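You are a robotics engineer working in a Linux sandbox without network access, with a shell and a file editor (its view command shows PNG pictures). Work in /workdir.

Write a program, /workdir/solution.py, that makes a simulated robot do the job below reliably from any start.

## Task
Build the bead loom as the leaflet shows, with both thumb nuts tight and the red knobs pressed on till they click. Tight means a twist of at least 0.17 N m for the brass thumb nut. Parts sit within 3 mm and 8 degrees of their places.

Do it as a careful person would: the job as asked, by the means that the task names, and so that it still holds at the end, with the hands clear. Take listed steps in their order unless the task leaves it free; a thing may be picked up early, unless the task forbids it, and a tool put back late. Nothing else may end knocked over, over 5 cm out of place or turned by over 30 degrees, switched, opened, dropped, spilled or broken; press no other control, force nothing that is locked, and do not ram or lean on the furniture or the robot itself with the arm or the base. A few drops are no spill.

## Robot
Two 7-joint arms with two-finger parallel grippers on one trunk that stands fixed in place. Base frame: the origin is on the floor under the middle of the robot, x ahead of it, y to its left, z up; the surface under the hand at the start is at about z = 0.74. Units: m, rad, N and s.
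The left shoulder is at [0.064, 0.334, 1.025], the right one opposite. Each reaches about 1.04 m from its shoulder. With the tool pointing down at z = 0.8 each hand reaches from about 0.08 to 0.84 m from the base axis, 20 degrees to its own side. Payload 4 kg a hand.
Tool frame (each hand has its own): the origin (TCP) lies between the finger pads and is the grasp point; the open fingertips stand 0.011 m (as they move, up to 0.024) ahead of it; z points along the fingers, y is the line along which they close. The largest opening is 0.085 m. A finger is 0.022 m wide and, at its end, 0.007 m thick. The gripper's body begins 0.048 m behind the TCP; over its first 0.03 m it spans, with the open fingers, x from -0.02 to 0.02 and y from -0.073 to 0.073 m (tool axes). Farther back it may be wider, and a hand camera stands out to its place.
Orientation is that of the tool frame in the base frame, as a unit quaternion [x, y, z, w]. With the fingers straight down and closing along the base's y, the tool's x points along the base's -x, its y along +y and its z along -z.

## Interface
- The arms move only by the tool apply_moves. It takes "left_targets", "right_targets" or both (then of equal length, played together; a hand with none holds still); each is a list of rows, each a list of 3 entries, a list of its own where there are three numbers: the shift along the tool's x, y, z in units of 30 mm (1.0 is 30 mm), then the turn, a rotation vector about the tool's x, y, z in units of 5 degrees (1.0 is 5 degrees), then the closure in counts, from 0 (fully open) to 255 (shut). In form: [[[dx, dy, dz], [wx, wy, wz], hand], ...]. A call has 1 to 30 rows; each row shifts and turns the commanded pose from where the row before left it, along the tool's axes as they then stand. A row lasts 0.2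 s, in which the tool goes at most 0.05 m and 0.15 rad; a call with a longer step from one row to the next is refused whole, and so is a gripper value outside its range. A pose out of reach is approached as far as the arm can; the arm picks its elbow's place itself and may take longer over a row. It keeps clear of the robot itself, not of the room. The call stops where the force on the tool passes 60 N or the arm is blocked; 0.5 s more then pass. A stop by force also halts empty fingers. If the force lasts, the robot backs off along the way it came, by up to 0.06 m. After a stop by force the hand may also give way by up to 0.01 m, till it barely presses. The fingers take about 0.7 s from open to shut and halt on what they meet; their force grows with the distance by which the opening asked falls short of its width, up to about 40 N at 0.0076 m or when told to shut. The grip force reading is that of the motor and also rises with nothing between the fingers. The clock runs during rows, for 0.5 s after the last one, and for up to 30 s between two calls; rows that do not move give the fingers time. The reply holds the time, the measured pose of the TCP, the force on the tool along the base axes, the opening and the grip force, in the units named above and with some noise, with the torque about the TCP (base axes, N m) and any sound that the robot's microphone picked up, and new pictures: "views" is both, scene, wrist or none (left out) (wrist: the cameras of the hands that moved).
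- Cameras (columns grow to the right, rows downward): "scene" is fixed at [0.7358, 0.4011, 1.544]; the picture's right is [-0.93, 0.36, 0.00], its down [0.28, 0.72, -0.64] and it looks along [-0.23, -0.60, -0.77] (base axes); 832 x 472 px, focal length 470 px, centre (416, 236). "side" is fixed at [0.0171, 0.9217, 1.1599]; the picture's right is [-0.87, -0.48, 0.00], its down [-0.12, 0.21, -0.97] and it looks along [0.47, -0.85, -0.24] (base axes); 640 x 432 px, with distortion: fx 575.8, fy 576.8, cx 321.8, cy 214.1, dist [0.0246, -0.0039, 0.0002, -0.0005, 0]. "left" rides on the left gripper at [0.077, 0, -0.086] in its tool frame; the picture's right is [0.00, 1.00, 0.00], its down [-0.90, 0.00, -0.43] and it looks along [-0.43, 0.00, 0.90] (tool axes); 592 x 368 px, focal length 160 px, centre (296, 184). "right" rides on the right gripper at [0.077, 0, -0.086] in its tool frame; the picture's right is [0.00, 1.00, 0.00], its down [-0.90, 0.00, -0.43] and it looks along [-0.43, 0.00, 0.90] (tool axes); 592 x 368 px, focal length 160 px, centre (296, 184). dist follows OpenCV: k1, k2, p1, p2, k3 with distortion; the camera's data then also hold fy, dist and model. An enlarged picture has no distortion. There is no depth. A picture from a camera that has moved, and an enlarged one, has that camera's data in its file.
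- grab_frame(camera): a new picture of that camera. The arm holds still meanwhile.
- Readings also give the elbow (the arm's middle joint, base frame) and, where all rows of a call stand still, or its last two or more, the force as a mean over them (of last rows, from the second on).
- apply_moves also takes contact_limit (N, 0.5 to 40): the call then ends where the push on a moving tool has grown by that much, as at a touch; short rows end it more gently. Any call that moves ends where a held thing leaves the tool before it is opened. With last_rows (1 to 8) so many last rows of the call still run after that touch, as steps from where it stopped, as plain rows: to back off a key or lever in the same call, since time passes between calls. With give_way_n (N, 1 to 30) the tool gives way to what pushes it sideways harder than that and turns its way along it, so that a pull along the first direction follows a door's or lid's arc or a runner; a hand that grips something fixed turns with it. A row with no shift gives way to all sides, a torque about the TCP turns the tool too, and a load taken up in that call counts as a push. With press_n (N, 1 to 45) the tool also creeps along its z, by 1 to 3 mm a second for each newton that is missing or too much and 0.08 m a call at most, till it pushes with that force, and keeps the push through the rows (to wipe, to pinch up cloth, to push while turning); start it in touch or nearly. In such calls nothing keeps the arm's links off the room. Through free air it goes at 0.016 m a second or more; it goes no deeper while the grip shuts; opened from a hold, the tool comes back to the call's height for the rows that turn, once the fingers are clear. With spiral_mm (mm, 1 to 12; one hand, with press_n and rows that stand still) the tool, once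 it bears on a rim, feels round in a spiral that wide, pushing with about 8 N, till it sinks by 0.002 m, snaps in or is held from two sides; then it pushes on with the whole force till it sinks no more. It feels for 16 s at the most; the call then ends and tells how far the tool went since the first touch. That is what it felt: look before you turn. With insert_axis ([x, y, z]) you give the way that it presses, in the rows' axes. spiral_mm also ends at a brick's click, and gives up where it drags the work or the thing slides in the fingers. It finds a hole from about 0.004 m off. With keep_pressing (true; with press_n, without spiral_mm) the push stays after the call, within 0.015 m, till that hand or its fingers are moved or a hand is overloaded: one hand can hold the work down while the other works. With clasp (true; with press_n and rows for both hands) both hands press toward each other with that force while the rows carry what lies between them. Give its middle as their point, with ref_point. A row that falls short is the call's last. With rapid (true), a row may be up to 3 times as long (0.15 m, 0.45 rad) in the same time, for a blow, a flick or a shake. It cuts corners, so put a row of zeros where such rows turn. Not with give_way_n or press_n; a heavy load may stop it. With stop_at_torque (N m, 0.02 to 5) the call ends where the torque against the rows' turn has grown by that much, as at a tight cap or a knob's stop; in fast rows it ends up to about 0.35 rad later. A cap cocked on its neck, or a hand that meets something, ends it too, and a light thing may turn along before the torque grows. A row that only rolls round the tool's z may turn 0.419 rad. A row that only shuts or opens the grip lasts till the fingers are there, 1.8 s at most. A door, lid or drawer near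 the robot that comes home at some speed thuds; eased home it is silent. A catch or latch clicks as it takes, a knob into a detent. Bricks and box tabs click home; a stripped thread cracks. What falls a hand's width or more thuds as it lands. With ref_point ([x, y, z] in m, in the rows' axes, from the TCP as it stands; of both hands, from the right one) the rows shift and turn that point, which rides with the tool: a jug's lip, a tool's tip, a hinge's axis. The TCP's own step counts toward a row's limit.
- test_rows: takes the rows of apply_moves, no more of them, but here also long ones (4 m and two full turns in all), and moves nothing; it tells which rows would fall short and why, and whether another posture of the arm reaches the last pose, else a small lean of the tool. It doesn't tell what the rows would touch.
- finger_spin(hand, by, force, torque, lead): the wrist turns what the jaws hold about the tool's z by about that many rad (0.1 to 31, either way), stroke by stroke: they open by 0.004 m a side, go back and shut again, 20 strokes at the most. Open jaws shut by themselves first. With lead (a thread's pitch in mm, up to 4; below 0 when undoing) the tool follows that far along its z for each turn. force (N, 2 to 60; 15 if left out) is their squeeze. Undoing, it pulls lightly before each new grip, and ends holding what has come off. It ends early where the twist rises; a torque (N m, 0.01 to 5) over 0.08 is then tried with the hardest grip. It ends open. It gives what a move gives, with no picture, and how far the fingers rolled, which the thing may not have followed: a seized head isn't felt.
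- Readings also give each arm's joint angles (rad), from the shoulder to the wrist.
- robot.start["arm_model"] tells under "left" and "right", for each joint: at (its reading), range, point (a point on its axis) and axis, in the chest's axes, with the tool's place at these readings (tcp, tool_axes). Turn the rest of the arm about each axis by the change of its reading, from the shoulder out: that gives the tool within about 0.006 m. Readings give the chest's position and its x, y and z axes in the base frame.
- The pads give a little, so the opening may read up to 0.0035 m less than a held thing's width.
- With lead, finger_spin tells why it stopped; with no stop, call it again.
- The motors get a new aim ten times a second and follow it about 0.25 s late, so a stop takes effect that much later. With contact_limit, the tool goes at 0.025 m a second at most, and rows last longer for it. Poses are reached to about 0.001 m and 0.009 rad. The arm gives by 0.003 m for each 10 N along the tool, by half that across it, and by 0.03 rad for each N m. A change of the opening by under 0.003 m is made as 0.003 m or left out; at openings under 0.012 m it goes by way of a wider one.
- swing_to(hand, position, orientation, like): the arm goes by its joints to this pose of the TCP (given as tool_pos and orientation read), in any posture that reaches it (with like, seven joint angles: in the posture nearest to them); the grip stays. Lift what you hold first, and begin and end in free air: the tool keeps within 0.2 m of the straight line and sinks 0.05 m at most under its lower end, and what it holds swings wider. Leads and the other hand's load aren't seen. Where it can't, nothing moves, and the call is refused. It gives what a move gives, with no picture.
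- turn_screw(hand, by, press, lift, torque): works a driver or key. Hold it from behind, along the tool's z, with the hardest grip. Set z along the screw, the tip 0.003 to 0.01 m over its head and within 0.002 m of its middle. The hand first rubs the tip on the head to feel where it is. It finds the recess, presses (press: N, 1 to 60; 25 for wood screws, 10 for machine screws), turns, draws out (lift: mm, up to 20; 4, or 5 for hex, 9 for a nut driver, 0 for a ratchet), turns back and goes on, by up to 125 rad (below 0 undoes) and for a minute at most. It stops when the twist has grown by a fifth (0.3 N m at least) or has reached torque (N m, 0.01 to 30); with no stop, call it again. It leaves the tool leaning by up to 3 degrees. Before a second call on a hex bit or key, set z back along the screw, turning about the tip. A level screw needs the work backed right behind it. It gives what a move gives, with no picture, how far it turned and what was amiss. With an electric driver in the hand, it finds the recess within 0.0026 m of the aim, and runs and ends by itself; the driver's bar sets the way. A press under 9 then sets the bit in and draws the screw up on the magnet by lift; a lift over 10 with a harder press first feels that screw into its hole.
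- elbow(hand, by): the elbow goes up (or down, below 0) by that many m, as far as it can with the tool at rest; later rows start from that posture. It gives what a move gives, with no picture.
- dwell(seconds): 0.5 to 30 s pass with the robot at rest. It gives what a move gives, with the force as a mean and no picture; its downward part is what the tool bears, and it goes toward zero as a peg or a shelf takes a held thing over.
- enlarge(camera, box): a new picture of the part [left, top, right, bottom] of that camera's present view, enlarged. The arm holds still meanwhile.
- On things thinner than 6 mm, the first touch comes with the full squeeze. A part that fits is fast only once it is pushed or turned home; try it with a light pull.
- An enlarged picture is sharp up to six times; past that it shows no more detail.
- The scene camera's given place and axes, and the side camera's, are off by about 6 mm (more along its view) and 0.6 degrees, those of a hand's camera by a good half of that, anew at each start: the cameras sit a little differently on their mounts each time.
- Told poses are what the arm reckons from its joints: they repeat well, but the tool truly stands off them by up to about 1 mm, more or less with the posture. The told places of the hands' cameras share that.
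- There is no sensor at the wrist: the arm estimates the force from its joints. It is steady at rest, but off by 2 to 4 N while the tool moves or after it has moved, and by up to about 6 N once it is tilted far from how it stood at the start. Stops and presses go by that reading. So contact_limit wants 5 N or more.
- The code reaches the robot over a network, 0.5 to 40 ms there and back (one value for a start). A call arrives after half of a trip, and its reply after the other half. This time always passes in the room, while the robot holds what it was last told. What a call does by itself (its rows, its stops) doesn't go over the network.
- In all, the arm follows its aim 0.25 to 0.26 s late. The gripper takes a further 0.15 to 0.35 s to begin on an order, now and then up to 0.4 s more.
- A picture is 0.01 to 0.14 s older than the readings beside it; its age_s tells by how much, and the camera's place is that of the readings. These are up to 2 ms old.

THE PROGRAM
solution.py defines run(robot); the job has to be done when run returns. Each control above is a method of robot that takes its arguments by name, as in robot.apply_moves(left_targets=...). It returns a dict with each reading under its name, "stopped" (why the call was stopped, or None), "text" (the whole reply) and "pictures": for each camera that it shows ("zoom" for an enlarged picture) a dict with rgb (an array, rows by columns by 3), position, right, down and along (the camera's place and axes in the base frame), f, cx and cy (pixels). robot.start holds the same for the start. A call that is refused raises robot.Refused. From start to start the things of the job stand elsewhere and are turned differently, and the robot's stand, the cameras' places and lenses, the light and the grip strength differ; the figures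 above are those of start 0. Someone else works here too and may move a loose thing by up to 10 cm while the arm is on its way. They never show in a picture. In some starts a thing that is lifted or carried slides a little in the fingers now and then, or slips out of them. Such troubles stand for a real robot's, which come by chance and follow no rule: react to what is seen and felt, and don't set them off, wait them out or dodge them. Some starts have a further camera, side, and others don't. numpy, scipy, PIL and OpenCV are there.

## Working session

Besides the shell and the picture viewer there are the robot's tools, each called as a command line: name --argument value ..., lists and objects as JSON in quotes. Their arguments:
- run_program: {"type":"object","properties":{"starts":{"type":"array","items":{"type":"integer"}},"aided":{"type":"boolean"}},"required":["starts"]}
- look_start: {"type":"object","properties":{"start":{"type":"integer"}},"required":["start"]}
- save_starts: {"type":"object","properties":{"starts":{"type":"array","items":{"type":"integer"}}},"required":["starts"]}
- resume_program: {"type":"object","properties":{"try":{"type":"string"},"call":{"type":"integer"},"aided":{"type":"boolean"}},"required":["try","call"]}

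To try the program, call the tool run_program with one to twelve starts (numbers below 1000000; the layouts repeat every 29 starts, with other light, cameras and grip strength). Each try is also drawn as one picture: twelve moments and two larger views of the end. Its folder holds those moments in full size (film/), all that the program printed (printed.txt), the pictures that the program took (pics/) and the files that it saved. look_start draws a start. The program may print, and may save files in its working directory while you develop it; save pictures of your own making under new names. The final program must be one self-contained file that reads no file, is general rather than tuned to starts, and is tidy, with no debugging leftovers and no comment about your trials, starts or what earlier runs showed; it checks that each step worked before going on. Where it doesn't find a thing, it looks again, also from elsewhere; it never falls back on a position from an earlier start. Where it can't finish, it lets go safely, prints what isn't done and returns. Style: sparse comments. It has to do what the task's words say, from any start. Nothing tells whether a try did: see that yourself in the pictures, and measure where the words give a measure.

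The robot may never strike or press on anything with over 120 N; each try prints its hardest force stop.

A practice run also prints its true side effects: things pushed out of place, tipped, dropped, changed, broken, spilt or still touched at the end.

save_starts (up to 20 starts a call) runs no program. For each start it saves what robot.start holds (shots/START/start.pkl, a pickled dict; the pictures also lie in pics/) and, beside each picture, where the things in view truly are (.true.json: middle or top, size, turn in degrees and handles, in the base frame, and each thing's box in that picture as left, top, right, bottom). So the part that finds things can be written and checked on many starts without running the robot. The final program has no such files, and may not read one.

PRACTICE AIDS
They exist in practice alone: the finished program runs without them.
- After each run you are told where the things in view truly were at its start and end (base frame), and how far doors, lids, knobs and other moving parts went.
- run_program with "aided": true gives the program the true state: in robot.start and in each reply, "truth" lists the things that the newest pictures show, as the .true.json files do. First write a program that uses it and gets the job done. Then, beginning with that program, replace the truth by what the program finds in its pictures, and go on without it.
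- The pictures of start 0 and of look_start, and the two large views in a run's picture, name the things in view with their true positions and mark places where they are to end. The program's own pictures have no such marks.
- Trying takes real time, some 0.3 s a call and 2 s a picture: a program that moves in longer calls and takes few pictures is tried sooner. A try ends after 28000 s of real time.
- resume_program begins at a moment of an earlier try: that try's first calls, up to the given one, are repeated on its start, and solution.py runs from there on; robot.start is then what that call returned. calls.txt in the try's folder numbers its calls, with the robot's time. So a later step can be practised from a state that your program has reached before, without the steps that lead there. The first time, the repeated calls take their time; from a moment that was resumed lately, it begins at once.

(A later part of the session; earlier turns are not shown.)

```bash
cd /workdir && cat src/f_parts.py && sed -n 1,215p src/g_bench.py
```

```text
# ---------------------------------------------------------------- the kit

BOLT, COMB, ROLLER = (38, -12), (74, 14), (109, -5)
ENDS = (-1, 1)
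SLAB = [(260, 56, 0, 12, "wood")]
PIN_HOLES = [(end * x, y, 4.25, 12, "wood") for end in ENDS for x, y in (COMB, ROLLER)]
BOLT_HOLES = [(end * BOLT[0], BOLT[1], 3.4, 12, "wood") for end in ENDS]
BOLTS = Body([(end * BOLT[0], BOLT[1], 2.9, 12, 120.7, "steel") for end in ENDS])
BODIES = {
    "bolted": Body(slabs=SLAB, holes=PIN_HOLES),
    "plain": Body(slabs=SLAB, holes=PIN_HOLES + BOLT_HOLES),
    "rack": Body(slabs=[(170, 46, 0, 20, "wood")]),
    "spacer": Body([(0, 0, 9, 0.7, 79.3, "wood")], holes=[(0, 0, 3.65, 79.3, "wood")]),
    "comb": Body([(0, 0, 4, 1.7, 11, "wood"), (0, 0, 6.3, 11.5, 89.5, "wood"), (0, 0, 7, 15, 86, "steel"),
                  (0, 0, 4, 90, 99.3, "wood")]),
    "roller": Body([(0, 0, 4, 1.7, 11, "wood"), (0, 0, 12, 12, 89, "wood"), (0, 0, 4, 90, 123.5, "wood")]),
    "nut": Body([(0, 0, 12.3, 0.7, 10.3, "brass")]),
    "disc": Body([(0, 0, 15.7, 0.5, 8.5, "black")], rough=0.5),
    "knob": Body([(0, 0, 12.7, 1, 17.3, "red")]),
    "axle": Body([(0, 0, 4, 0, 20.5, "wood")]),
}
NAMES = {"bolted": "bolted side", "plain": "plain side", "nut": "thumb nut", "disc": "ratchet disc"}
# Width between the fingers, height, and how far above its foot the fingertips take it.
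SIZES = {kind: np.array(size) * MM for kind, size in {
    "bolted": (56, 12, 1.5), "rack": (46, 20, 2), "plain": (56, 12, 1.5), "spacer": (18, 80, 55),
    "comb": (14, 101, 65), "roller": (24, 125, 65), "nut": (25, 11, 2), "disc": (32, 9, 1.5),
    "knob": (26, 20, 4), "axle": (8, 22, 4)}.items()}
# Where on the bolted side a part belongs; its foot's height where it first meets its place and when home;
# and how far above home it may come to rest before it is screwed or pressed on.
SEATS = {"spacer": (BOLT, 122, 12, 4), "comb": (COMB, 12, 1, 4), "roller": (ROLLER, 12, 1, 4),
         "plain": ((0, 0), 126, 92, 2), "nut": (BOLT, 122, 104, 10), "disc": (ROLLER, 126, 104, 2),
         "knob": (ROLLER, 126, 115, 5)}
# What a part has to meet, about the middle of its place.
MOUTHS = {"spacer": Body([(0, 0, 2.9, 100, 120.7, "steel")]), "comb": Body(holes=[(0, 0, 4.25, 12, "wood")]),
          "plain": Body([(end * ROLLER[0], ROLLER[1], r, z0, z1, "wood") for end in ENDS
                         for r, z0, z1 in ((12, 13, 90), (4, 91, 124.5))]),
          "disc": Body([(0, 0, 4, 104, 124.5, "wood")], holes=[(0, 0, 2.4, 126, "wood")]),
          "knob": Body([(0, 0, 4, 113, 124.5, "wood")], holes=[(0, 0, 2.4, 126, "wood")])}
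MOUTHS.update(roller=MOUTHS["comb"], nut=Body([(0, 0, 2.9, 104, 120.7, "steel")]))
RACK_PLACES = {"spacer": (0.058, 0, 0.02), "comb": (0, 0, 0.009), "roller": (-0.058, 0, 0.009)}
PINNED = ("comb", "roller")
REVERSIBLE = ("spacer", "comb", "nut", "disc")
COLOURS = {"nut": "brass", "disc": "black", "knob": "red"}
STEPS = [(kind, end) for kind in SEATS for end in (ENDS if kind != "plain" else (0,))]


def seat(kind, end):
    (x, y), _, home, _ = SEATS[kind]
    return frame(np.array([end * x, y, home]) * MM)


def on_side(heading):
    return turn(UP * heading) @ turn((0, np.pi / 2, 0))


def resting(kind, point, R):
    """A part of this kind that rests on the point in the attitude R."""
    width, height, _ = SIZES[kind]
    middle = point + UP * (height * abs(R[2, 2]) + width * norm(R[:2, 2])) / 2
    return Thing(kind, frame(middle - R[:, 2] * height / 2, R))


def filled(corners, pitch):
    """Points that fill the block with these eight corners."""
    corners = corners.reshape(2, 2, 2, 3)
    mixes = [np.linspace((1, 0), (0, 1), 2 + int(norm(np.diff(corners, axis=k), axis=-1).max() / pitch))
             for k in range(3)]
    return np.einsum("ai,bj,ck,ijkd->abcd", *mixes, corners).reshape(-1, 3)


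class Thing:
    def __init__(self, kind, pose, rack=None):
        self.kind, self.pose, self.rack = kind, pose, rack
        self.name, self.body = NAMES.get(kind, kind), BODIES[kind]
        self.width, self.height, self.grip = SIZES[kind]
        self.seat = self.in_hand = None
        self.lost = self.done = False
        self.twists = []

    @property
    def middle(self):
        return carry(self.pose, UP * self.height / 2)

    @property
    def underside(self):
        return self.corners()[:, 2].min()

    @property
    def upright(self):
        return self.pose[2, 2] > 0.7

    @property
    def lying(self):
        return abs(self.pose[2, 2]) <= 0.7 and not self.body.slabs

    @property
    def on_edge(self):
        return self.body.slabs and not self.upright

    @property
    def length(self):
        """Its extent along the x of its level frame."""
        return self.body.slabs[0][0] if self.body.slabs else self.height if self.lying else self.width

    def thickness(self, hand):
        """Its width between the fingers of a hand in that attitude."""
        return self.height if abs(hand[:3, 1] @ self.pose[:3, 2]) > 0.7 else self.width

    def level_frame(self):
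        return flat(*self.middle, np.arctan2(self.pose[1, 2], self.pose[0, 2]) if self.lying else yaw_of(self.pose))

    def reversed(self):
        return Thing(self.kind, self.pose @ frame(UP * self.height, turn((np.pi, 0, 0))))

    def corners(self, pose=None):
        length = self.body.slabs[0][0] if self.body.slabs else self.width
        box = itertools.product((-length / 2, length / 2), (-self.width / 2, self.width / 2), (0, self.height))
        return carry(self.pose if pose is None else pose, list(box))

    def footprint(self, xy=GRID_XY):
        """The distance from the thing, seen from above."""
        if self.body.slabs:
            across = np.ptp(carry(inv(self.level_frame()), self.corners())[:, 1])
            return box_distance(xy, self.middle, yaw_of(self.pose), self.length, across)
        if self.lying:
            return box_distance(xy, self.middle, yaw_of(self.level_frame()), self.length, self.width)
        return norm(xy - self.middle[:2], axis=-1) - self.width / 2

    def stamp(self, heights):
        def raise_to(mask, z):
            heights[mask] = np.maximum(heights[mask], z - TABLE)

        if self.body.slabs or self.lying:
            raise_to(self.footprint() < CELL / 2, self.corners()[:, 2].max())
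        extra = {"bolted": BOLTS.cylinders, "rack": [(0.058, 0, 0.003, 0.02, 0.036, "")]}.get(self.kind, [])
        for x, y, r, z0, z1, _ in [] if self.lying else self.body.cylinders + extra:
            slant = np.sin(tilt_of(self.pose))
            for z in np.linspace(z0, z1, 2 + int(slant * (z1 - z0) / r)):
                p = carry(self.pose, (x, y, z))
                raise_to(norm(GRID_XY - p[:2], axis=-1) < r + CELL / 2, p[2] + r * slant + MM)


@functools.lru_cache
def hand_points(width):
    return np.concatenate([filled(block, 0.005 if block[0, 2] > -0.05 else 0.012) for block in hand_blocks(width)])


class Relief:
    """Tells how much room the hand has beside what stands on the table."""
    GAPS = (0.0025, 0.005, 0.01, 0.015, 0.025)

    def __init__(self, heights):
        self.grown = [cv2.dilate(heights, cv2.getStructuringElement(
            cv2.MORPH_ELLIPSE, (2 * round(gap / CELL) + 1,) * 2)) for gap in self.GAPS]

    def room(self, P):
        at, room = cell(P), 0.0
        for gap, heights in zip(self.GAPS, self.grown):
            below = heights[at]
            if ((below > 0) & (P[:, 2] - TABLE < below + gap / 2)).any():
                break
            room = gap
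        return room


# ---------------------------------------------------------------- what is where

HEADINGS = np.radians(np.arange(0, 360, 5))
OVER_ALL = TABLE + 0.155


class Lost(Trouble):
    """A thing has to be looked for again."""

    def __init__(self, thing, why="is not where it was"):
        super().__init__(f"the {thing.name} {why}")
        self.thing = thing


def shows_bore(shot, foot):
    """Whether the end of a knob at that pose has a dark hole in its middle."""
    middle, face = (shot.colours(shot.project(carry(foot, sweep(span(r, r / 3), span(r, r / 3))[:, :3])))[:, 0]
                    for r in (2.4, 7.5))
    return middle.min() < 0.75 * np.median(face)


class Bench:
    def __init__(self, robot):
        self.robot = robot
        self.left, self.right = Arm(robot, "left"), Arm(robot, "right")
        self.things, self.loom, self.busy = [], Thing("bolted", frame()), self.left
        self.scenery, self.clutter, self.bare = np.zeros(GRID, np.float32), np.zeros(GRID, bool), np.zeros(GRID, bool)
        self.held_end = 0

    @property
    def level(self):
        """The table's height as the right arm reckons it."""
        return self.loom.pose[2, 3]

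    def loose(self, kind):
        return [t for t in self.things if t.kind == kind and t.seat is None]

    def seated(self, kind, end):
        return next((t for t in self.things
                     if t.kind == kind and t.seat is not None and np.sign(t.seat[0, 3]) == end), None)

    def top_side(self):
        return self.seated("plain", 0) or self.loom

    def in_place(self, but=None):
        """The things that are known to rest where they were last seen."""
        loom_lost = self.top_side().lost
        return [t for t in self.things if t is not but and t.in_hand is None
                and not (t.lost or (t.rack and t.rack.lost) or (loom_lost and t.seat is not None))]

    def riders(self, thing):
        """All that moves with the thing, itself included."""
        on_loom = [t for t in self.things if t is self.loom or t.seat is not None]
        return on_loom if thing in on_loom else [t for t in self.things if thing in (t, t.rack)]

    def note(self, thing, pose):
        if self.loom in self.riders(thing):
            pose = flat(*pose[:2, 3], thing.pose[2, 3], yaw_of(pose))
        move = pose @ inv(thing.pose)
        for rider in self.riders(thing):
            rider.pose = move @ rider.pose

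    def heights(self, but=None, trim=0):
        heights = ndimage.grey_erosion(self.scenery, 2 * trim + 1)
        for thing in self.in_place(but):
            thing.stamp(heights)
        if self.held_end:
            hand = carry(self.left.pose, hand_points(self.left.width))
            np.maximum.at(heights, cell(hand), hand[:, 2] - TABLE)
        return heights

    def relief(self, floor, but=None, trim=0):
        """Of all that rises over that level."""
        heights = self.heights(but, trim)
        return Relief(heights * (heights > floor - TABLE + 0.003))

    def screens(self, thing, pose=None):
        """What may stand between the right camera and the thing, were it at that pose."""
        load, move = self.right.load, np.eye(4) if pose is None else pose @ inv(thing.pose)
        poses = {t: t.pose for t in self.in_place() + [self.loom]} | {t: move @ t.pose for t in self.riders(thing)}
        if load:
            poses[load] = self.right.pose @ load.in_hand
        return [(t.body, at) for t, at in poses.items() if t is not thing] + [(BOLTS, poses[self.loom])]

    def travel(self, arm, goal):
        """Moves to a pose over the work, high enough to pass over everything."""
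        if self.busy is not arm and not self.held_end:
            self.park(self.busy)
        self.busy = arm
        arm.raise_elbow()
        points = hand_points(arm.width)
        if arm.load:
            points = np.concatenate([points, filled(arm.load.corners(arm.load.in_hand), 0.012)])
        relief, start = Relief(self.heights()), arm.aim
        floor = OVER_ALL - 0.01 if norm((goal - start)[:2, 3]) > 0.05 else TABLE + 0.015
        for height in min(start[2, 3], goal[2, 3]) + np.arange(0, 0.4, 0.015):
            a, b = (shifted(T, UP * max(0, height - T[2, 3])) for T in (start, goal))
            stages = (carry(T, points) for T in arm.line(a, b, 0.02))
            if height > TABLE + 0.3 or all(P[:, 2].min() > floor and relief.room(P) >= 0.015 for P in stages):
                break
        pace = 0.025 if arm.load else 0.04
        if not arm.follow(arm.line(start, a, pace) + arm.line(a, b, pace) + arm.line(b, goal, pace), rest=2):
            raise Trouble(f"the arm was stopped on its way: {arm.stopped}")
        arm.recall()

    def park(self, arm):
        p = np.array([0.41, 1.65 * arm.shoulder[1], TABLE + 0.34])
        arm.lift(max(0, TABLE + 0.33 - arm.at[2]), 0.04)
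        if arm.cramped:
            arm.unwind()
        arm.go(frame(p, attitude(arm.bearing(p))), rest=1)
        if abs(arm.joints[0] - arm.roll_sign * arm.bearing(p)) > 1.5:
            arm.unwind()

    def scan(self, shift=0.0):
        """Wide pictures of the whole table."""
        arm, shots = self.right, []
        for i, y in enumerate(np.linspace(-0.72, 0.09, 14) + shift):
            side = y - arm.shoulder[1]
            x = (0.47, 0.57)[i % 2] - 0.25 * max(0, abs(side) - 0.25) + shift
            view = frame((x, y, TABLE + (0.36 if arm.load else 0.29)), attitude(np.pi / 2 + 0.6 * min(0, side)))
            if not shots:
                self.travel(arm, shifted(arm.aim, UP * max(0, view[2, 3] - arm.at[2])))
            arm.go(view, rest=1)
            shots.append(arm.glance().past_load())
        return Survey(shots, self.clutter)

    def look_around(self, spot, reach):
        """Enlarged pictures of what lies within reach of a spot, from four sides."""
        arm, shots = self.right, []
        heading, away = arm.bearing(spot), norm((spot - arm.shoulder)[:2])
        over = frame((*spot[:2], TABLE + (0.36 if arm.load else 0.29)), attitude(heading))
        over = over @ frame((np.clip(away - 0.05, 0.37, arm.reach - 0.04) - away, 0, 0))
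        if not arm.load:
            arm.closure = 0
        for x, y in ((-0.11, -0.12), (0.04, -0.07), (0.04, 0.07), (-0.11, 0.12)):
            self.travel(arm, over @ frame((x, y, 0)))
            shots.append(arm.look(spot, reach).past_load())
        return Survey(shots, self.clutter, arm.white)

    def hover_across(self, pose, height, back):
        views = [frame((*pose[:2, 3], TABLE + height), attitude(yaw_of(pose) + end * np.pi / 2)) @ frame((-back, 0, 0))
                 for end in ENDS]
        self.travel(self.right, min(views, key=self.right.twist))

    def read_side(self, pose):
        """Looks at a loom side closely and tells which one it is and how it lies."""
        arm = self.right
        self.hover_across(pose, 0.24, 0.04)
        shots = [arm.look(Thing("plain", pose).corners(), 0.02)]
        blank = Body(slabs=SLAB)
        pose = search(blank, pose, shots, sweep(span(12, 1.5), span(12, 1.5), span(12, 6), yaw=span(45, 15)))
        pose, share, _ = fit(blank, pose, shots, (5, 5, 8, 1, 1, 30))

        def darkness(at, holes):
            spots = carry(at, np.array([(x, y, z) for x, y, _, z, _ in holes]) * MM)
            return ramp(shots[0].colours(shots[0].project(spots))[:, 0] / arm.white[0], 0.7, 0.5)

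        pose = max((pose, pose @ flat(0, 0, 0, np.pi)), key=lambda at: darkness(at, PIN_HOLES).sum())
        if share < 0.5 or darkness(pose, PIN_HOLES).sum() < 1.5:
            return None
        drilled = fit(Body(holes=BOLT_HOLES), pose, shots, (0.5,) * 6, reaches=(3, 2))[1] > 0.75
        plain = drilled and darkness(pose, BOLT_HOLES).min() > 0.3
        return Thing("plain" if plain else "bolted", flat(*pose[:2, 3], TABLE, yaw_of(pose)))

    def calibrate(self, side):
        arm, traces = self.right, []
        middle, screens = side.pose[:3, 3], [(BOLTS, side.pose)]
        for swing, lean, x, y, z in ((1.6, 0, 0.04, 0.04, 0.21), (0.8, 0.35, -0.06, 0, 0.2), (0, 0, 0, -0.06, 0.19),
                                     (-0.8, -0.2, -0.02, 0.03, 0.22), (-1.6, 0, -0.05, 0, 0.19)):
            heading = arm.bearing(middle) + swing
            back = (0.03 + 0.2 * lean) * attitude(heading)[:, 0]
            self.travel(arm, frame(middle + (x, y, z) - back, attitude(heading, lean)))
            shots = [arm.look(carry(side.pose, [(end * x, y, 0.012) for x in (0.04, 0.13) for y in (-0.028, 0.028)]))
                     for end in ENDS]
            pose = search(side.body, side.pose, shots,
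                          sweep(span(15, 1.5), span(15, 1.5), span(15, 3), yaw=span(20, 20)), screens)
            pose = search(side.body, pose, shots,
                          sweep(span(1.5, 0.5), span(1.5, 0.5), span(3, 1), yaw=span(14, 7)), screens)
            pose, share, found = fit(side.body, pose, shots, (2, 2, 2, 2, 2, 10), screens, reaches=(8, 4, 2))
            if share < 0.5:
                raise Lost(side)
            traces += [trace.weeded(pose) for trace in found]
        side.pose, error = fit_mount(arm, side.pose, traces)
        if error > 2.5:
            arm.mount = np.eye(4)
            raise Trouble("the views of the bolted side disagree")
        side.pose, _ = fit_mount(arm, side.pose, traces, arm.trace_pads())
        arm.calibrated = True

    def take_stock(self, shift):
        arm, survey = self.right, self.scan(shift)
        arm.white = np.median(survey.whites, 0)
        self.things, self.scenery, sides = [], survey.heights(), {}
        for _, pose in survey.bars("pine", 0.26, 0.056, 0.012)[:4]:
            side = self.read_side(pose) if len(sides) < 2 else None
            if side:
                sides.setdefault(side.kind, side)
        self.things += sides.values()
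        if "bolted" in sides:
            self.loom = sides["bolted"]
            self.calibrate(self.loom)
        for pose in self.racks(survey)[:2]:
            rack = Thing("rack", pose)
            self.things += [rack] + [Thing(kind, pose @ frame(p), rack) for kind, p in RACK_PLACES.items()]
        for kind, count in (("bolted", 1), ("plain", 1), ("rack", 2)):
            if len(self.loose(kind)) < count:
                raise Trouble(f"a {NAMES.get(kind, kind)} was not found")
        sides["plain"].pose = survey.refine(sides["plain"])[1]
        for kind, colour in COLOURS.items():
            found = [(score, *survey.refine(Thing(kind, pose)))
                     for score, pose in survey.rounds(colour, SIZES[kind][0] / 2, SIZES[kind][1])]
            for score, merit, pose in sorted(found + 2 * [(0, 0, self.loom.pose)], key=lambda f: -f[0] * f[1])[:2]:
                self.things.append(Thing(kind, pose))
                self.things[-1].lost = score * merit < 0.3
```

```bash
cd /workdir && sed -n 216,400p src/g_bench.py
```

```text
        for thing in set(self.things) - {self.loom}:
            foot = RACK_PLACES[thing.kind][2] if thing.rack else 0
            thing.pose = flat(*thing.pose[:2, 3], self.level + foot, yaw_of(thing.pose))
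        self.set_scenery(survey.heights())
        self.set_clutter(survey)

    def set_clutter(self, survey):
        """Marks the bare table round the kit, and as clutter all else that is too large to be a small part."""
        survey.mark_strays(self.in_place())
        strays = survey.mosaic("stray", 0.01) > 0.3
        for thing in self.in_place():
            strays[thing.footprint() < 0.015] = False
        corners = np.concatenate([t.corners()[:, :2] for t in self.in_place()])
        among = ((GRID_XY > corners.min(0)) & (GRID_XY < corners.max(0))).all(-1)
        self.bare = among & (ndimage.distance_transform_edt(~ndimage.binary_opening(strays)) * CELL > 0.047)
        large = ndimage.binary_opening(strays, np.ones((17, 17))) | (self.scenery > 0.03)
        self.clutter = ndimage.binary_dilation(large, iterations=3)

    def set_scenery(self, heights):
        """Keeps the heights of all that is not part of the kit. Leaflets go on rising behind their mapped part."""
        heights = ndimage.grey_closing(heights, 9)
        for thing in self.in_place():
            heights[thing.footprint() < 0.025] = 0
        self.scenery = np.where(heights < 0.025, ndimage.grey_opening(heights, 4), heights)
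        slope = ndimage.binary_opening(self.scenery > 0.1, np.ones((1, 16))) & (self.scenery < 0.13)
        for back, height in enumerate(np.linspace(0.1, 0.27, 40)):
            self.scenery = np.maximum(self.scenery, np.roll(slope, back, 0) * np.float32(height))

    @staticmethod
    def racks(survey):
        """Their poses, the surest first. The dark spacer tells the ends apart."""
        oak = survey.mosaic("oak", 0.07)
        found = [(score * survey.refine(Thing("rack", pose))[0], pose)
                 for score, pose in survey.bars("oak", 0.17, 0.046, 0.02)]
        return [max((pose, pose @ flat(0, 0, 0, np.pi)), key=lambda at: oak[cell(carry(at, RACK_PLACES["spacer"]))])
                for merit, pose in sorted(found, key=lambda f: -f[0]) if merit > 0.24]

    def inspect(self, thing, reach):
        """Measures a loose thing from where the right hand is."""
        shots, screens = [self.right.look(thing.corners(), reach * MM + 0.005)], self.screens(thing)
        yaws = span(4 * reach, 10) if thing.body.slabs or thing.lying else (0,)
        steps, about = sweep(span(reach, 0.7), span(reach, 0.7), yaw=yaws), thing.level_frame()
        pose = search(thing.body, thing.pose, shots, steps, screens, about)
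        pose, share, traces = fit(thing.body, pose, shots, ON_TABLE, screens, about)
        if share < 0.35 or (thing.length > 0.05 and firmness(pose, traces) < 0.22):
            raise Lost(thing)
        self.note(thing, pose)
        if thing.kind == "knob" and thing.upright and shows_bore(shots[0], thing.reversed().pose):
            raise Lost(thing, "is upside down")


# ---------------------------------------------------------------- finding what has strayed

class Seeker(Bench):
    def supports(self, point):
        """The point let down onto the table or board under it; onto both near a board's edge."""
        tops = [(t.corners()[:, 2].max(), t.footprint(point[:2])) for t in self.in_place() if t.body.slabs]
        tops = [(z, out) for z, out in tops if out < 0.006 and z < point[2] + 0.025] + [(self.level, -1)]
        lowest = max(z for z, out in tops if out < -0.006)
        return [np.append(point[:2], z) for z, _ in tops if z >= lowest]

    def board_guesses(self, survey, thing):
        kind, free = thing.kind, thing in self.loose("plain")
        for lift in (0, 0.092, 0.126) if free else (thing.pose[2, 3] - TABLE,):
            for _, pose in survey.bars("oak" if kind == "rack" else "pine", thing.length, thing.width,
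                                       lift + thing.height, 0.2)[:3]:
                ways = [Thing(kind, pose @ flat(0, 0, lift, yaw)) for yaw in (0, np.pi)]
                yield ways if free else [max(ways, key=lambda way: way.pose[:, 0] @ thing.pose[:, 0])]
        if free:
            survey.mark_strays(self.in_place(thing))
            on_edge = frame((0, thing.height / 2, thing.width / 2), turn((np.pi / 2, 0, 0)))
            for _, pose in survey.bars("stray", thing.length, 0.02, 0.04, 0.2)[:2]:
                yield [Thing(kind, pose @ flat(0, 0, 0, side) @ on_edge @ flat(0, 0, 0, yaw))
                       for side, yaw in itertools.product((0, np.pi), repeat=2)]

    def round_guesses(self, survey, thing):
        ways = [np.eye(3), turn((np.pi, 0, 0))] + [on_side(heading) for heading in np.arange(0, np.pi, 0.26)]
        for floor in (0, 0.104):
            for _, pose in survey.rounds(COLOURS[thing.kind], thing.width / 2, thing.height, floor, 0.4):
                for p in self.supports(pose[:3, 3]):
                    if p[2] > TABLE + floor - 0.01:
                        yield [resting(thing.kind, p, R) for R in ways]

    def post_guesses(self, survey, thing):
        kind = thing.kind
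        survey.mark_strays(self.in_place(thing))
        for _, pose in survey.bars("stray", 0.08, thing.width, 0.014, 0.15)[:5]:
            yield [resting(kind, p, on_side(yaw_of(pose) + yaw)) for p in self.supports(pose[:3, 3])
                   for yaw in (0, np.pi)[:1 if kind in REVERSIBLE else 2]]
        slants = [frame()] + [frame(UP * 0.006, turn(0.45 * attitude(heading)[:, 0])) for heading in HEADINGS[::9]]
        for rack in self.loose("rack"):
            yield [Thing(kind, rack.pose @ frame(RACK_PLACES[kind]) @ slant) for slant in slants]
        if kind not in PINNED:
            for _, pose in survey.rounds("oak", thing.width / 2, thing.height, bare=0)[:3]:
                yield [Thing(kind, frame(p)) for p in self.supports(pose[:3, 3])]

    def guesses(self, survey, thing):
        """For each place where the thing may be, the ways in which it may rest there."""
        kind = thing.kind
        guess = self.board_guesses if thing.body.slabs else self.round_guesses if kind in COLOURS else self.post_guesses
        groups = list(guess(survey, thing))
        if not thing.body.slabs:
            groups += [[Thing(kind, self.loom.pose @ seat(kind, end) @ frame(UP * lift * MM))
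                        for lift in range(0, SEATS[kind][3], 2)] for end in ENDS]
        return [group for group in groups if self.vacant(thing, group[0].middle)]

    def vacant(self, thing, spot):
        """Whether the spot is in reach, and taken neither by tall scenery nor by the thing's twin."""
        twins = [t.middle for t in self.in_place(thing) if t.width == thing.width]
        tall = cv2.dilate(self.scenery, np.ones((5, 5), np.uint8))[cell(spot)] > 0.03
        return spot[0] < 1 and not tall and all(norm(middle - spot) > 0.6 * thing.width for middle in twins)

    def best_way(self, survey, thing, ways):
        """(merit, way) of the way of resting that suits the pictures best."""
        def best(starts, askew):
            return max((survey.refine(way, self.screens(thing, way.pose), askew) for way in starts), key=lambda f: f[0])

        merit, pose = best(ways, False)
        if merit < 0.62 and len(self.riders(thing)) == 1:
            better, askew = best([Thing(thing.kind, pose)] if thing.kind in COLOURS else ways, True)
            if better > merit + 0.15:
                merit, pose = better - 0.08, askew
        way = Thing(thing.kind, pose)
        return merit * self.vacant(thing, way.middle), way

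    def right_way_round(self, survey, found, screens):
        """Tells a knob's ends apart by its bore. Of equal ends, the lower one is taken as the foot."""
        if found.kind in REVERSIBLE and found.pose[2, 2] < 0:
            return found.reversed()
        if found.kind != "knob":
            return found
        ways = [found, Thing("knob", survey.refine(found.reversed(), screens)[1])]

        def facing(view):
            way, shot = view
            foot = way.pose[:3, 3]
            hidden = any(body.hides(carry(inv(at), shot.eye), carry(inv(at), [foot]))[0] for body, at in screens)
            return unit(foot - shot.eye) @ way.pose[:3, 2] - (hidden or not shot.shows(shot.project(foot)))

        way, shot = max(itertools.product(ways, survey.shots), key=facing)
        return way if shows_bore(shot, way.pose) else ways[way is ways[0]]

    def leads(self, survey, thing):
        """The most promising guesses, each with its best way first. Far ones count less."""
        leads = []
        for ways in self.guesses(survey, thing):
            merit, way = self.best_way(survey, thing, ways)
            if merit > 0.14:
                leads.append((merit / (0.3 + max(0.1, norm((way.middle - thing.middle)[:2]))), [way] + ways))
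        return [ways for _, ways in sorted(leads, key=lambda lead: -lead[0])[:3]]

    def identify(self, survey, thing):
        for ways in self.leads(survey, thing):
            close = self.look_around(ways[0].middle, max(0.11, thing.length / 2 + 0.02))
            merit, found = self.best_way(close, thing, ways)
            if merit > (0.45 if thing.kind in COLOURS else 0.39):
                self.note(thing, self.right_way_round(close, found, self.screens(thing)).pose)
                return True
        return False

    def find(self, thing, shift=0.0):
        """Looks for a thing round its last place, then all over the table."""
        thing.lost = True
        if not thing.body.slabs:
            thing.seat, thing.rack, thing.done = None, None, False
        spot = np.append(thing.middle[:2] + shift, TABLE)
        if not (self.identify(self.look_around(spot, 0.17), thing) or self.identify(self.scan(shift), thing)):
            raise Trouble(f"the {thing.name} was not found")
        thing.lost = False
        self.scenery[thing.footprint() < 0.008] = 0
        if thing.kind in RACK_PLACES and thing.upright:
            thing.rack = next((rack for rack in self.loose("rack") if rack.footprint(thing.pose[:2, 3]) < 0), None)
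        for kind, end in STEPS:
            off = inv(self.loom.pose @ seat(kind, end)) @ thing.pose
            square = tilt_of(off) < 0.1 and (end or abs(yaw_of(off)) < 0.02)
            if kind == thing.kind and square and norm(off[:2, 3]) < 2.5 * MM and off[2, 3] < (SEATS[kind][3] + 1) * MM:
                thing.seat = seat(kind, end)

    def find_lost(self, kind, shift):
        """Boards first, since they carry the rest; then the parts of this kind."""
        for thing in sorted(self.things, key=lambda t: not t.body.slabs):
            if thing.lost and (thing.body.slabs or thing.kind == kind):
                self.find(thing, shift)
```

```bash
cd /workdir && cat src/h_hands.py
```

```text
# ---------------------------------------------------------------- picking up and putting down

Grasp = collections.namedtuple("Grasp", "cost heading lean along play room")
# Taken with such a lean, a part can be tipped a quarter turn without the hand meeting the table.
RIGHTING = (0.85, 0.95)


def grasp_pose(thing, heading, lean=0.0, along=0.0):
    if thing.body.slabs or thing.lying:
        heading += wrap(4 * (yaw_of(thing.level_frame()) - heading)) / 4
    R = attitude(heading, lean)
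    tip = fingertip(thing.thickness(R))
    if thing.lying:
        along = max(thing.grip + along, 0.011) if thing.thickness(R) == thing.width else thing.height / 2
        low = carry(thing.pose, UP * along) - UP * min(thing.width / 2 - 1.5 * MM, 0.009)
    elif thing.kind in RACK_PLACES:
        return frame(carry(thing.pose, UP * (thing.grip + 0.012)) - R[:, 2] * (tip - 0.012), R)
    else:
        low = thing.middle + along * thing.pose[:3, 0] + UP * (thing.grip - thing.height / 2)
    offset = R @ (-np.clip(0.015 * lean, -0.009, 0.009), 0, tip)
    lowest = min((R @ (x, 0, tip))[2] for x in (-0.011, 0.011))
    return frame((*(low - offset)[:2], low[2] - lowest), R)


def squared(held):
    """A part's pose in the tool frame, once the pads have centred it."""
    if abs(held[1, 2]) > 0.7:
        return held
    return frame(held[:3, 3] * (1, 0, 1), swung(held[:3, :3], held[:3, 2] * (1, 0, 1)))


def held_by(grasp, thing):
    return squared(inv(grasp_pose(thing, *grasp[1:4])) @ thing.pose)


class Hands(Seeker):
    def grasps(self, arm, thing, leans, relief):
        """The grasps that are in reach and have room. The more room and the less lean, the lower the cost."""
        headings = HEADINGS
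        if thing.body.slabs or thing.lying:
            quarters = [2] if leans is RIGHTING else [2, 0, 1, 3] if thing.kind in COLOURS else [2, 0]
            headings = yaw_of(thing.level_frame()) + np.pi / 2 * np.array(quarters)
        alongs = span(0.03, 0.015) if thing.body.slabs else (0,)
        if thing.lying and thing.kind in RACK_PLACES:
            alongs = np.arange(0 if leans is RIGHTING else -0.045, 0.02, 0.005)
        for heading, lean, along in itertools.product(headings, leans, alongs):
            T = grasp_pose(thing, heading, lean, along)
            if arm.reaches(T) and arm.reaches(shifted(T, UP * 0.025)):
                skew = abs(T[:, 1] @ thing.pose[:, 2])
                strain = 5 * abs(lean) + 80 * abs(along) + 0.15 * arm.twist(T) ** 2 + 20 * skew
                for play in (0.014, 0.007)[:1 + arm.calibrated]:
                    room = relief.room(carry(T, hand_points(thing.thickness(T) + play)))
                    if room:
                        yield Grasp(0.02 / room + 0.02 / play + strain, heading, lean, along, play, room)

    def ways_on(self, kind, place, held):
        """(yaw, hand pose) of the ways in which the right hand can put a part, so held, on that place of the loom."""
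        arm, above = self.right, SEATS[kind][1] * MM + 0.01 - place[2, 3]
        for yaw in (0,) if kind == "plain" else HEADINGS:
            T = self.loom.pose @ place @ flat(0, 0, 0, yaw) @ inv(held)
            if arm.reaches(T) and arm.reaches(shifted(T, UP * above)):
                yield yaw, T

    def useful_grasp(self, thing, relief):
        """The right hand's best grasp for taking the thing to the loom or for standing it up, or None."""
        kind, post = thing.kind, thing.kind in RACK_PLACES
        most = 0.75 if post else 0.125 if thing.body.slabs else 0.375
        leans = span(most, 0.125) if thing.upright else () if thing.on_edge else RIGHTING
        places = [seat(*step) for step in STEPS if step[0] == kind and not self.seated(*step)]
        for grasp in sorted(self.grasps(self.right, thing, leans, relief)):
            if not (thing.upright or post) or any(self.ways_on(kind, places[0], held_by(grasp, thing))):
                return grasp
        return None

    def handiest(self, kind):
        """(useful grasp or None, thing) for the loose part of this kind that is easiest to take."""
        options = []
        for thing in self.loose(kind):
            relief = self.relief(thing.underside, thing)
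            for way in (thing, thing.reversed()) if thing.lying and kind in REVERSIBLE else (thing,):
                options.append((self.useful_grasp(way, relief), thing, way.pose))
        grasp, thing, pose = min(options, key=lambda o: o[0].cost if o[0] else np.inf)
        thing.pose = pose
        return grasp, thing

    def any_grasps(self, thing):
        """(arm, grasp) for both hands. The map draws the scenery a little too wide, so at need it is trimmed."""
        for trim in (0, 1, 2, 4):
            relief = self.relief(thing.underside, thing, trim)
            options = [(arm, grasp) for arm in (self.right, self.left)
                       for grasp in self.grasps(arm, thing, np.arange(-0.7, 0.95, 0.1), relief)]
            if options:
                break
        return options

    def grip(self, arm, thing, grasp):
        def pose(above=0.0):
            return shifted(grasp_pose(thing, *grasp[1:4]), UP * above)

        clear, width = thing.height - thing.grip + 0.012 if thing.upright else 0.04, thing.thickness(pose())
        self.travel(arm, pose(max(clear + 0.02, OVER_ALL + 0.02 - pose()[2, 3])))
        if arm.calibrated:
            arm.jaws(OPEN)
            self.inspect(thing.rack or thing, 10)
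        arm.jaws(width + grasp.play)
        if arm.go(pose(clear), 0.02, rest=2, **({"contact_limit": 12} if grasp.room < 0.01 else {})):
            if arm.calibrated:
                self.inspect(thing, 3)
            arm.follow(arm.line(pose(clear + 0.005), pose(), 0.004), contact_limit=10)
        short = arm.at[2] - pose()[2, 3] + 1.5 * MM if arm.stopped else 0
        if short > 4 * MM:
            raise Lost(thing)
        arm.settle(pose(short), np.zeros((1, 3)), 0.6 * MM)
        arm.jaws(0)
        if abs(arm.width - width) > 0.004:
            arm.jaws(max(arm.width, width) + grasp.play)
            raise Lost(thing)

    def pick(self, arm, thing, grasp):
        self.grip(arm, thing, grasp)
        arm.load, arm.load_width = thing, arm.width
        thing.in_hand, thing.rack = squared(inv(arm.pose) @ thing.pose), None
        arm.lift(0.025, 0.005)

    def let_go(self, arm):
        thing = arm.load
        arm.load = thing.in_hand = None
        arm.unload()
        arm.jaws(thing.thickness(arm.pose) + 0.01)
        arm.lift(max(thing.height - thing.grip + 0.02, 0.05), 0.012)

    def set_down(self, arm, pose):
        """Lowers the held thing till it, or a fingertip, touches down, and lets go."""
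        thing = arm.load
        T = pose @ inv(thing.in_hand)
        self.travel(arm, shifted(T, UP * 0.025))
        sunk = self.level + MM - carry(T, hand_blocks(arm.width)[0])[:, 2].min()
        if not arm.go(shifted(T, UP * max(0, sunk)), 0.002, contact_limit=10):
            arm.lift(MM)
        thing.pose = pose
        self.let_go(arm)

    def free_spots(self, thing):
        """Places on the bare table in easy reach of the right hand, the roomy and near ones first."""
        room = ndimage.distance_transform_edt(self.heights(thing) == 0) * CELL
        away = norm(GRID_XY - self.right.shoulder[:2], axis=-1)
        cost = norm(GRID_XY - thing.middle[:2], axis=-1) - 8 * np.minimum(room, thing.length / 2 + 0.04)
        near = (away > 0.33) & (away < self.right.reach - 0.04)
        free = (self.bare & near & (room > thing.width / 2 + 0.012))[::8, ::8]
        return GRID_XY[::8, ::8][free][np.argsort(cost[::8, ::8][free])]

    def landings(self, arm, thing, grasp, tip):
        """(cost, pose) of ways to put the thing down, tipped by that angle, so that the right hand can use it.
        At need, tipping alone is progress enough."""
        held, relief, makeshifts = held_by(grasp, thing), self.relief(TABLE, thing), []
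        points = np.concatenate([hand_points(thing.width + 0.014), filled(thing.corners(held), 0.008)])
        for spot in self.free_spots(thing):
            for swing in sorted(span(2.1, 0.35), key=abs):
                R = attitude(arm.bearing(spot) + swing, grasp.lean + tip) @ held[:3, :3]
                level = R[:, 2] * ((0, 0, 1) if abs(R[2, 2]) > 0.7 else (1, 1, 0))
                there = resting(thing.kind, np.append(spot, self.level), swung(R, level))
                T = there.pose @ inv(held)
                if arm.reaches(T) and arm.reaches(shifted(T, UP * 0.025)) and relief.room(carry(T, points)) >= 0.01:
                    onward = self.useful_grasp(there, relief)
                    if onward:
                        yield onward.cost + 0.02 / relief.room(carry(T, points)), there.pose
                        break
                    makeshifts.append((99, there.pose))
        if tip:
            yield from makeshifts

    def ferry(self, thing, options, tip=0.0):
        """Moves an awkwardly placed part with one of these (arm, grasp)."""
        for arm, grasp in sorted(options, key=lambda o: o[1].cost + 1.5 * (o[0] is self.left))[:40:4]:
            places = list(itertools.islice(self.landings(arm, thing, grasp, tip), 6))
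            if places:
                break
        else:
            return False
        if not arm.calibrated:
            before = thing.middle
            self.find(thing)
            if norm(thing.middle - before) > 0.015:
                return True
        self.pick(arm, thing, grasp)
        self.set_down(arm, min(places, key=lambda place: round(place[0], 1))[1])
        if not thing.upright:
            self.find(thing)
        return True

    def fingertips_on(self, point, leans=(0,)):
        """The pose with the most room in which the shut right fingers touch the point from above."""
        arm, points = self.right, hand_points(0)
        relief, options = self.relief(point[2]), []
        for heading, lean in itertools.product(HEADINGS, leans):
            T = frame(point, attitude(heading, lean)) @ frame((0.011 * np.sign(lean), 0, -fingertip(0)))
            room = relief.room(carry(T, points))
            if room and arm.reaches(T):
                options.append((0.02 / room + 5 * abs(lean) + 0.15 * arm.twist(T) ** 2, T))
        if not options:
            raise Trouble("the fingertips have no room")
        return min(options, key=lambda o: o[0])[1]

    def drag_way(self, thing):
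        """The shortest free way to where a board or a lying post can be taken, or None. A post goes lengthwise."""
        def handy(stage):
            if thing.lying:
                return not self.clutter[cell(stage.middle)] and any(self.grasps(arm, stage, span(0.6, 0.2), relief))
            return self.useful_grasp(stage, relief)

        arm, relief = self.right, self.relief(thing.underside, thing)
        taken = self.heights(thing) > max(0, thing.underside - TABLE) + 0.003
        headings, margin = arm.bearing(thing.middle) + np.array([0, 0.5, -0.5, 1, -1, 1.57, -1.57, 3.14]), 0.002
        if thing.lying:
            headings, margin = yaw_of(thing.level_frame()) + np.array([0, np.pi]), -0.005
        for length, heading in itertools.product(np.arange(0.025, 0.16, 0.015), headings):
            way = -length * attitude(heading)[:, 0]
            stages = [Thing(thing.kind, shifted(thing.pose, t * way)) for t in (0.35, 0.7, 1)]
            if not any(taken[stage.footprint() < margin].any() for stage in stages) and all(map(handy, stages[1:])):
                return way
        return None

    def topple_way(self, thing):
        """Toward the freer side of a board that stands on edge."""
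        heights, across = self.heights(thing), 0.05 * thing.level_frame()[:3, 1]
        return min((across, -across), key=lambda way: heights[thing.footprint(GRID_XY - way[:2]) < 0.02].sum())

    def drag(self, thing):
        """Slides a part over the table under the fingertips, or pulls it over."""
        arm, way = self.right, self.topple_way(thing) if thing.on_edge else self.drag_way(thing)
        if way is None:
            return False
        top = np.mean(sorted(thing.corners(), key=lambda corner: corner[2])[4:], 0)
        T = self.fingertips_on(top, (0,) if thing.lying else np.arange(0, 0.7, 0.1))
        self.travel(arm, shifted(T, UP * 0.14))
        self.inspect(thing, 10)
        arm.jaws(0)
        if not (arm.go(shifted(T, UP * 0.006), 0.02, contact_limit=12) and arm.press(10, 0.012)):
            raise Lost(thing)
        arm.go(shifted(arm.aim, way), 0.004)
        arm.lift(0.04, 0.006)
        self.note(thing, shifted(thing.pose, way))
        self.find(thing)
        return True

    def make_room(self, thing):
        """Slides the loom, by its plain side, away from a part that lies close beside it."""
        def free(way):
            away = norm((board.corners() + way - arm.shoulder)[:, :2], axis=1)
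            hits = (taken[board.footprint(GRID_XY - t * way[:2]) < t * 0.01].any() for t in (0.5, 1))
            return 0.28 < away.min() and away.max() < arm.reach and not any(hits)

        arm, board = self.right, self.seated("plain", 0)
        if not (board and 0 < board.footprint(thing.middle[:2]) < 0.06):
            return False
        taken = (self.heights() > 0) & (board.footprint() > CELL)
        ways = list(filter(free, (far * attitude(heading)[:, 0] for far in (0.03, 0.06) for heading in HEADINGS[::6])))
        grasp = min(self.grasps(arm, board, (0,), self.relief(board.underside, board)), default=None)
        if not (ways and grasp):
            return False
        way = max(ways, key=lambda way: board.footprint((thing.middle - way)[:2]))
        self.grip(arm, board, grasp)
        if not arm.go(shifted(arm.aim, way), 0.004, contact_limit=15):
            raise Lost(board)
        self.note(board, shifted(board.pose, way))
        arm.jaws(board.width + grasp.play)
        return True

    def holds(self, spot):
        """(cost, end, pose) of the left hand's grips on an axle that leave the right hand room at the spot."""
        arm, points = self.left, hand_points(0.008)
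        leftward = np.cross(UP, attitude(self.right.bearing(spot))[:, 0])
        for end in ENDS:
            axle = Thing("axle", self.loom.pose @ seat("disc", end))
            for grasp in self.grasps(arm, axle, span(1.05, 0.15), self.relief(TABLE, self.seated("roller", end))):
                T = grasp_pose(axle, *grasp[1:4])
                P = carry(T, points) - spot
                apart = norm(P[P[:, 2] > 0.06, :2], axis=1).min()
                aside = (arm.shoulder + arm.to_wrist(T) - spot) @ leftward
                if apart > 0.085 and aside > 0.14 and arm.reaches(shifted(T, UP * 0.15)):
                    strain = (arm.wrist(T) - (0, 0.9, 0)) ** 2 @ (0.7, 4, 0.5)
                    yield strain - 150 * min(apart, 0.12) - 30 * min(aside, 0.25), end, T

    def hold_loom(self, spot):
        arm = self.left
        _, end, T = min(self.holds(spot), key=lambda hold: hold[0], default=(0, 0, None))
        if not end:
            raise Trouble("the left hand cannot reach the loom")
        arm.closure = 150
        self.travel(arm, shifted(T, UP * 0.05))
        if not arm.go(T, 0.004, contact_limit=12):
            raise Lost(self.top_side())
        arm.jaws(0)
        if abs(arm.width - SIZES["axle"][0]) > 0.004:
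            raise Lost(self.top_side())
        self.held_end = end

    def release_loom(self):
        self.park(self.right)
        self.busy, self.held_end = self.left, 0
        self.left.jaws(0.03)
        self.left.lift(0.05, 0.012)

    def fetch(self, kind):
        """Takes a loose part of this kind into the right hand."""
        for _ in range(6):
            grasp, thing = self.handiest(kind)
            if grasp and (thing.upright or kind in RACK_PLACES):
                return self.pick(self.right, thing, grasp)
            if grasp and self.ferry(thing, [(self.right, grasp)], -np.pi / 2):
                continue
            if thing.body.slabs and self.drag(thing):
                continue
            if (thing.lying or kind not in PINNED) and self.ferry(thing, self.any_grasps(thing)):
                continue
            if (thing.upright and kind in RACK_PLACES) or not (self.make_room(thing) or self.drag(thing)):
                break
        raise Lost(thing, "cannot be picked up")
```

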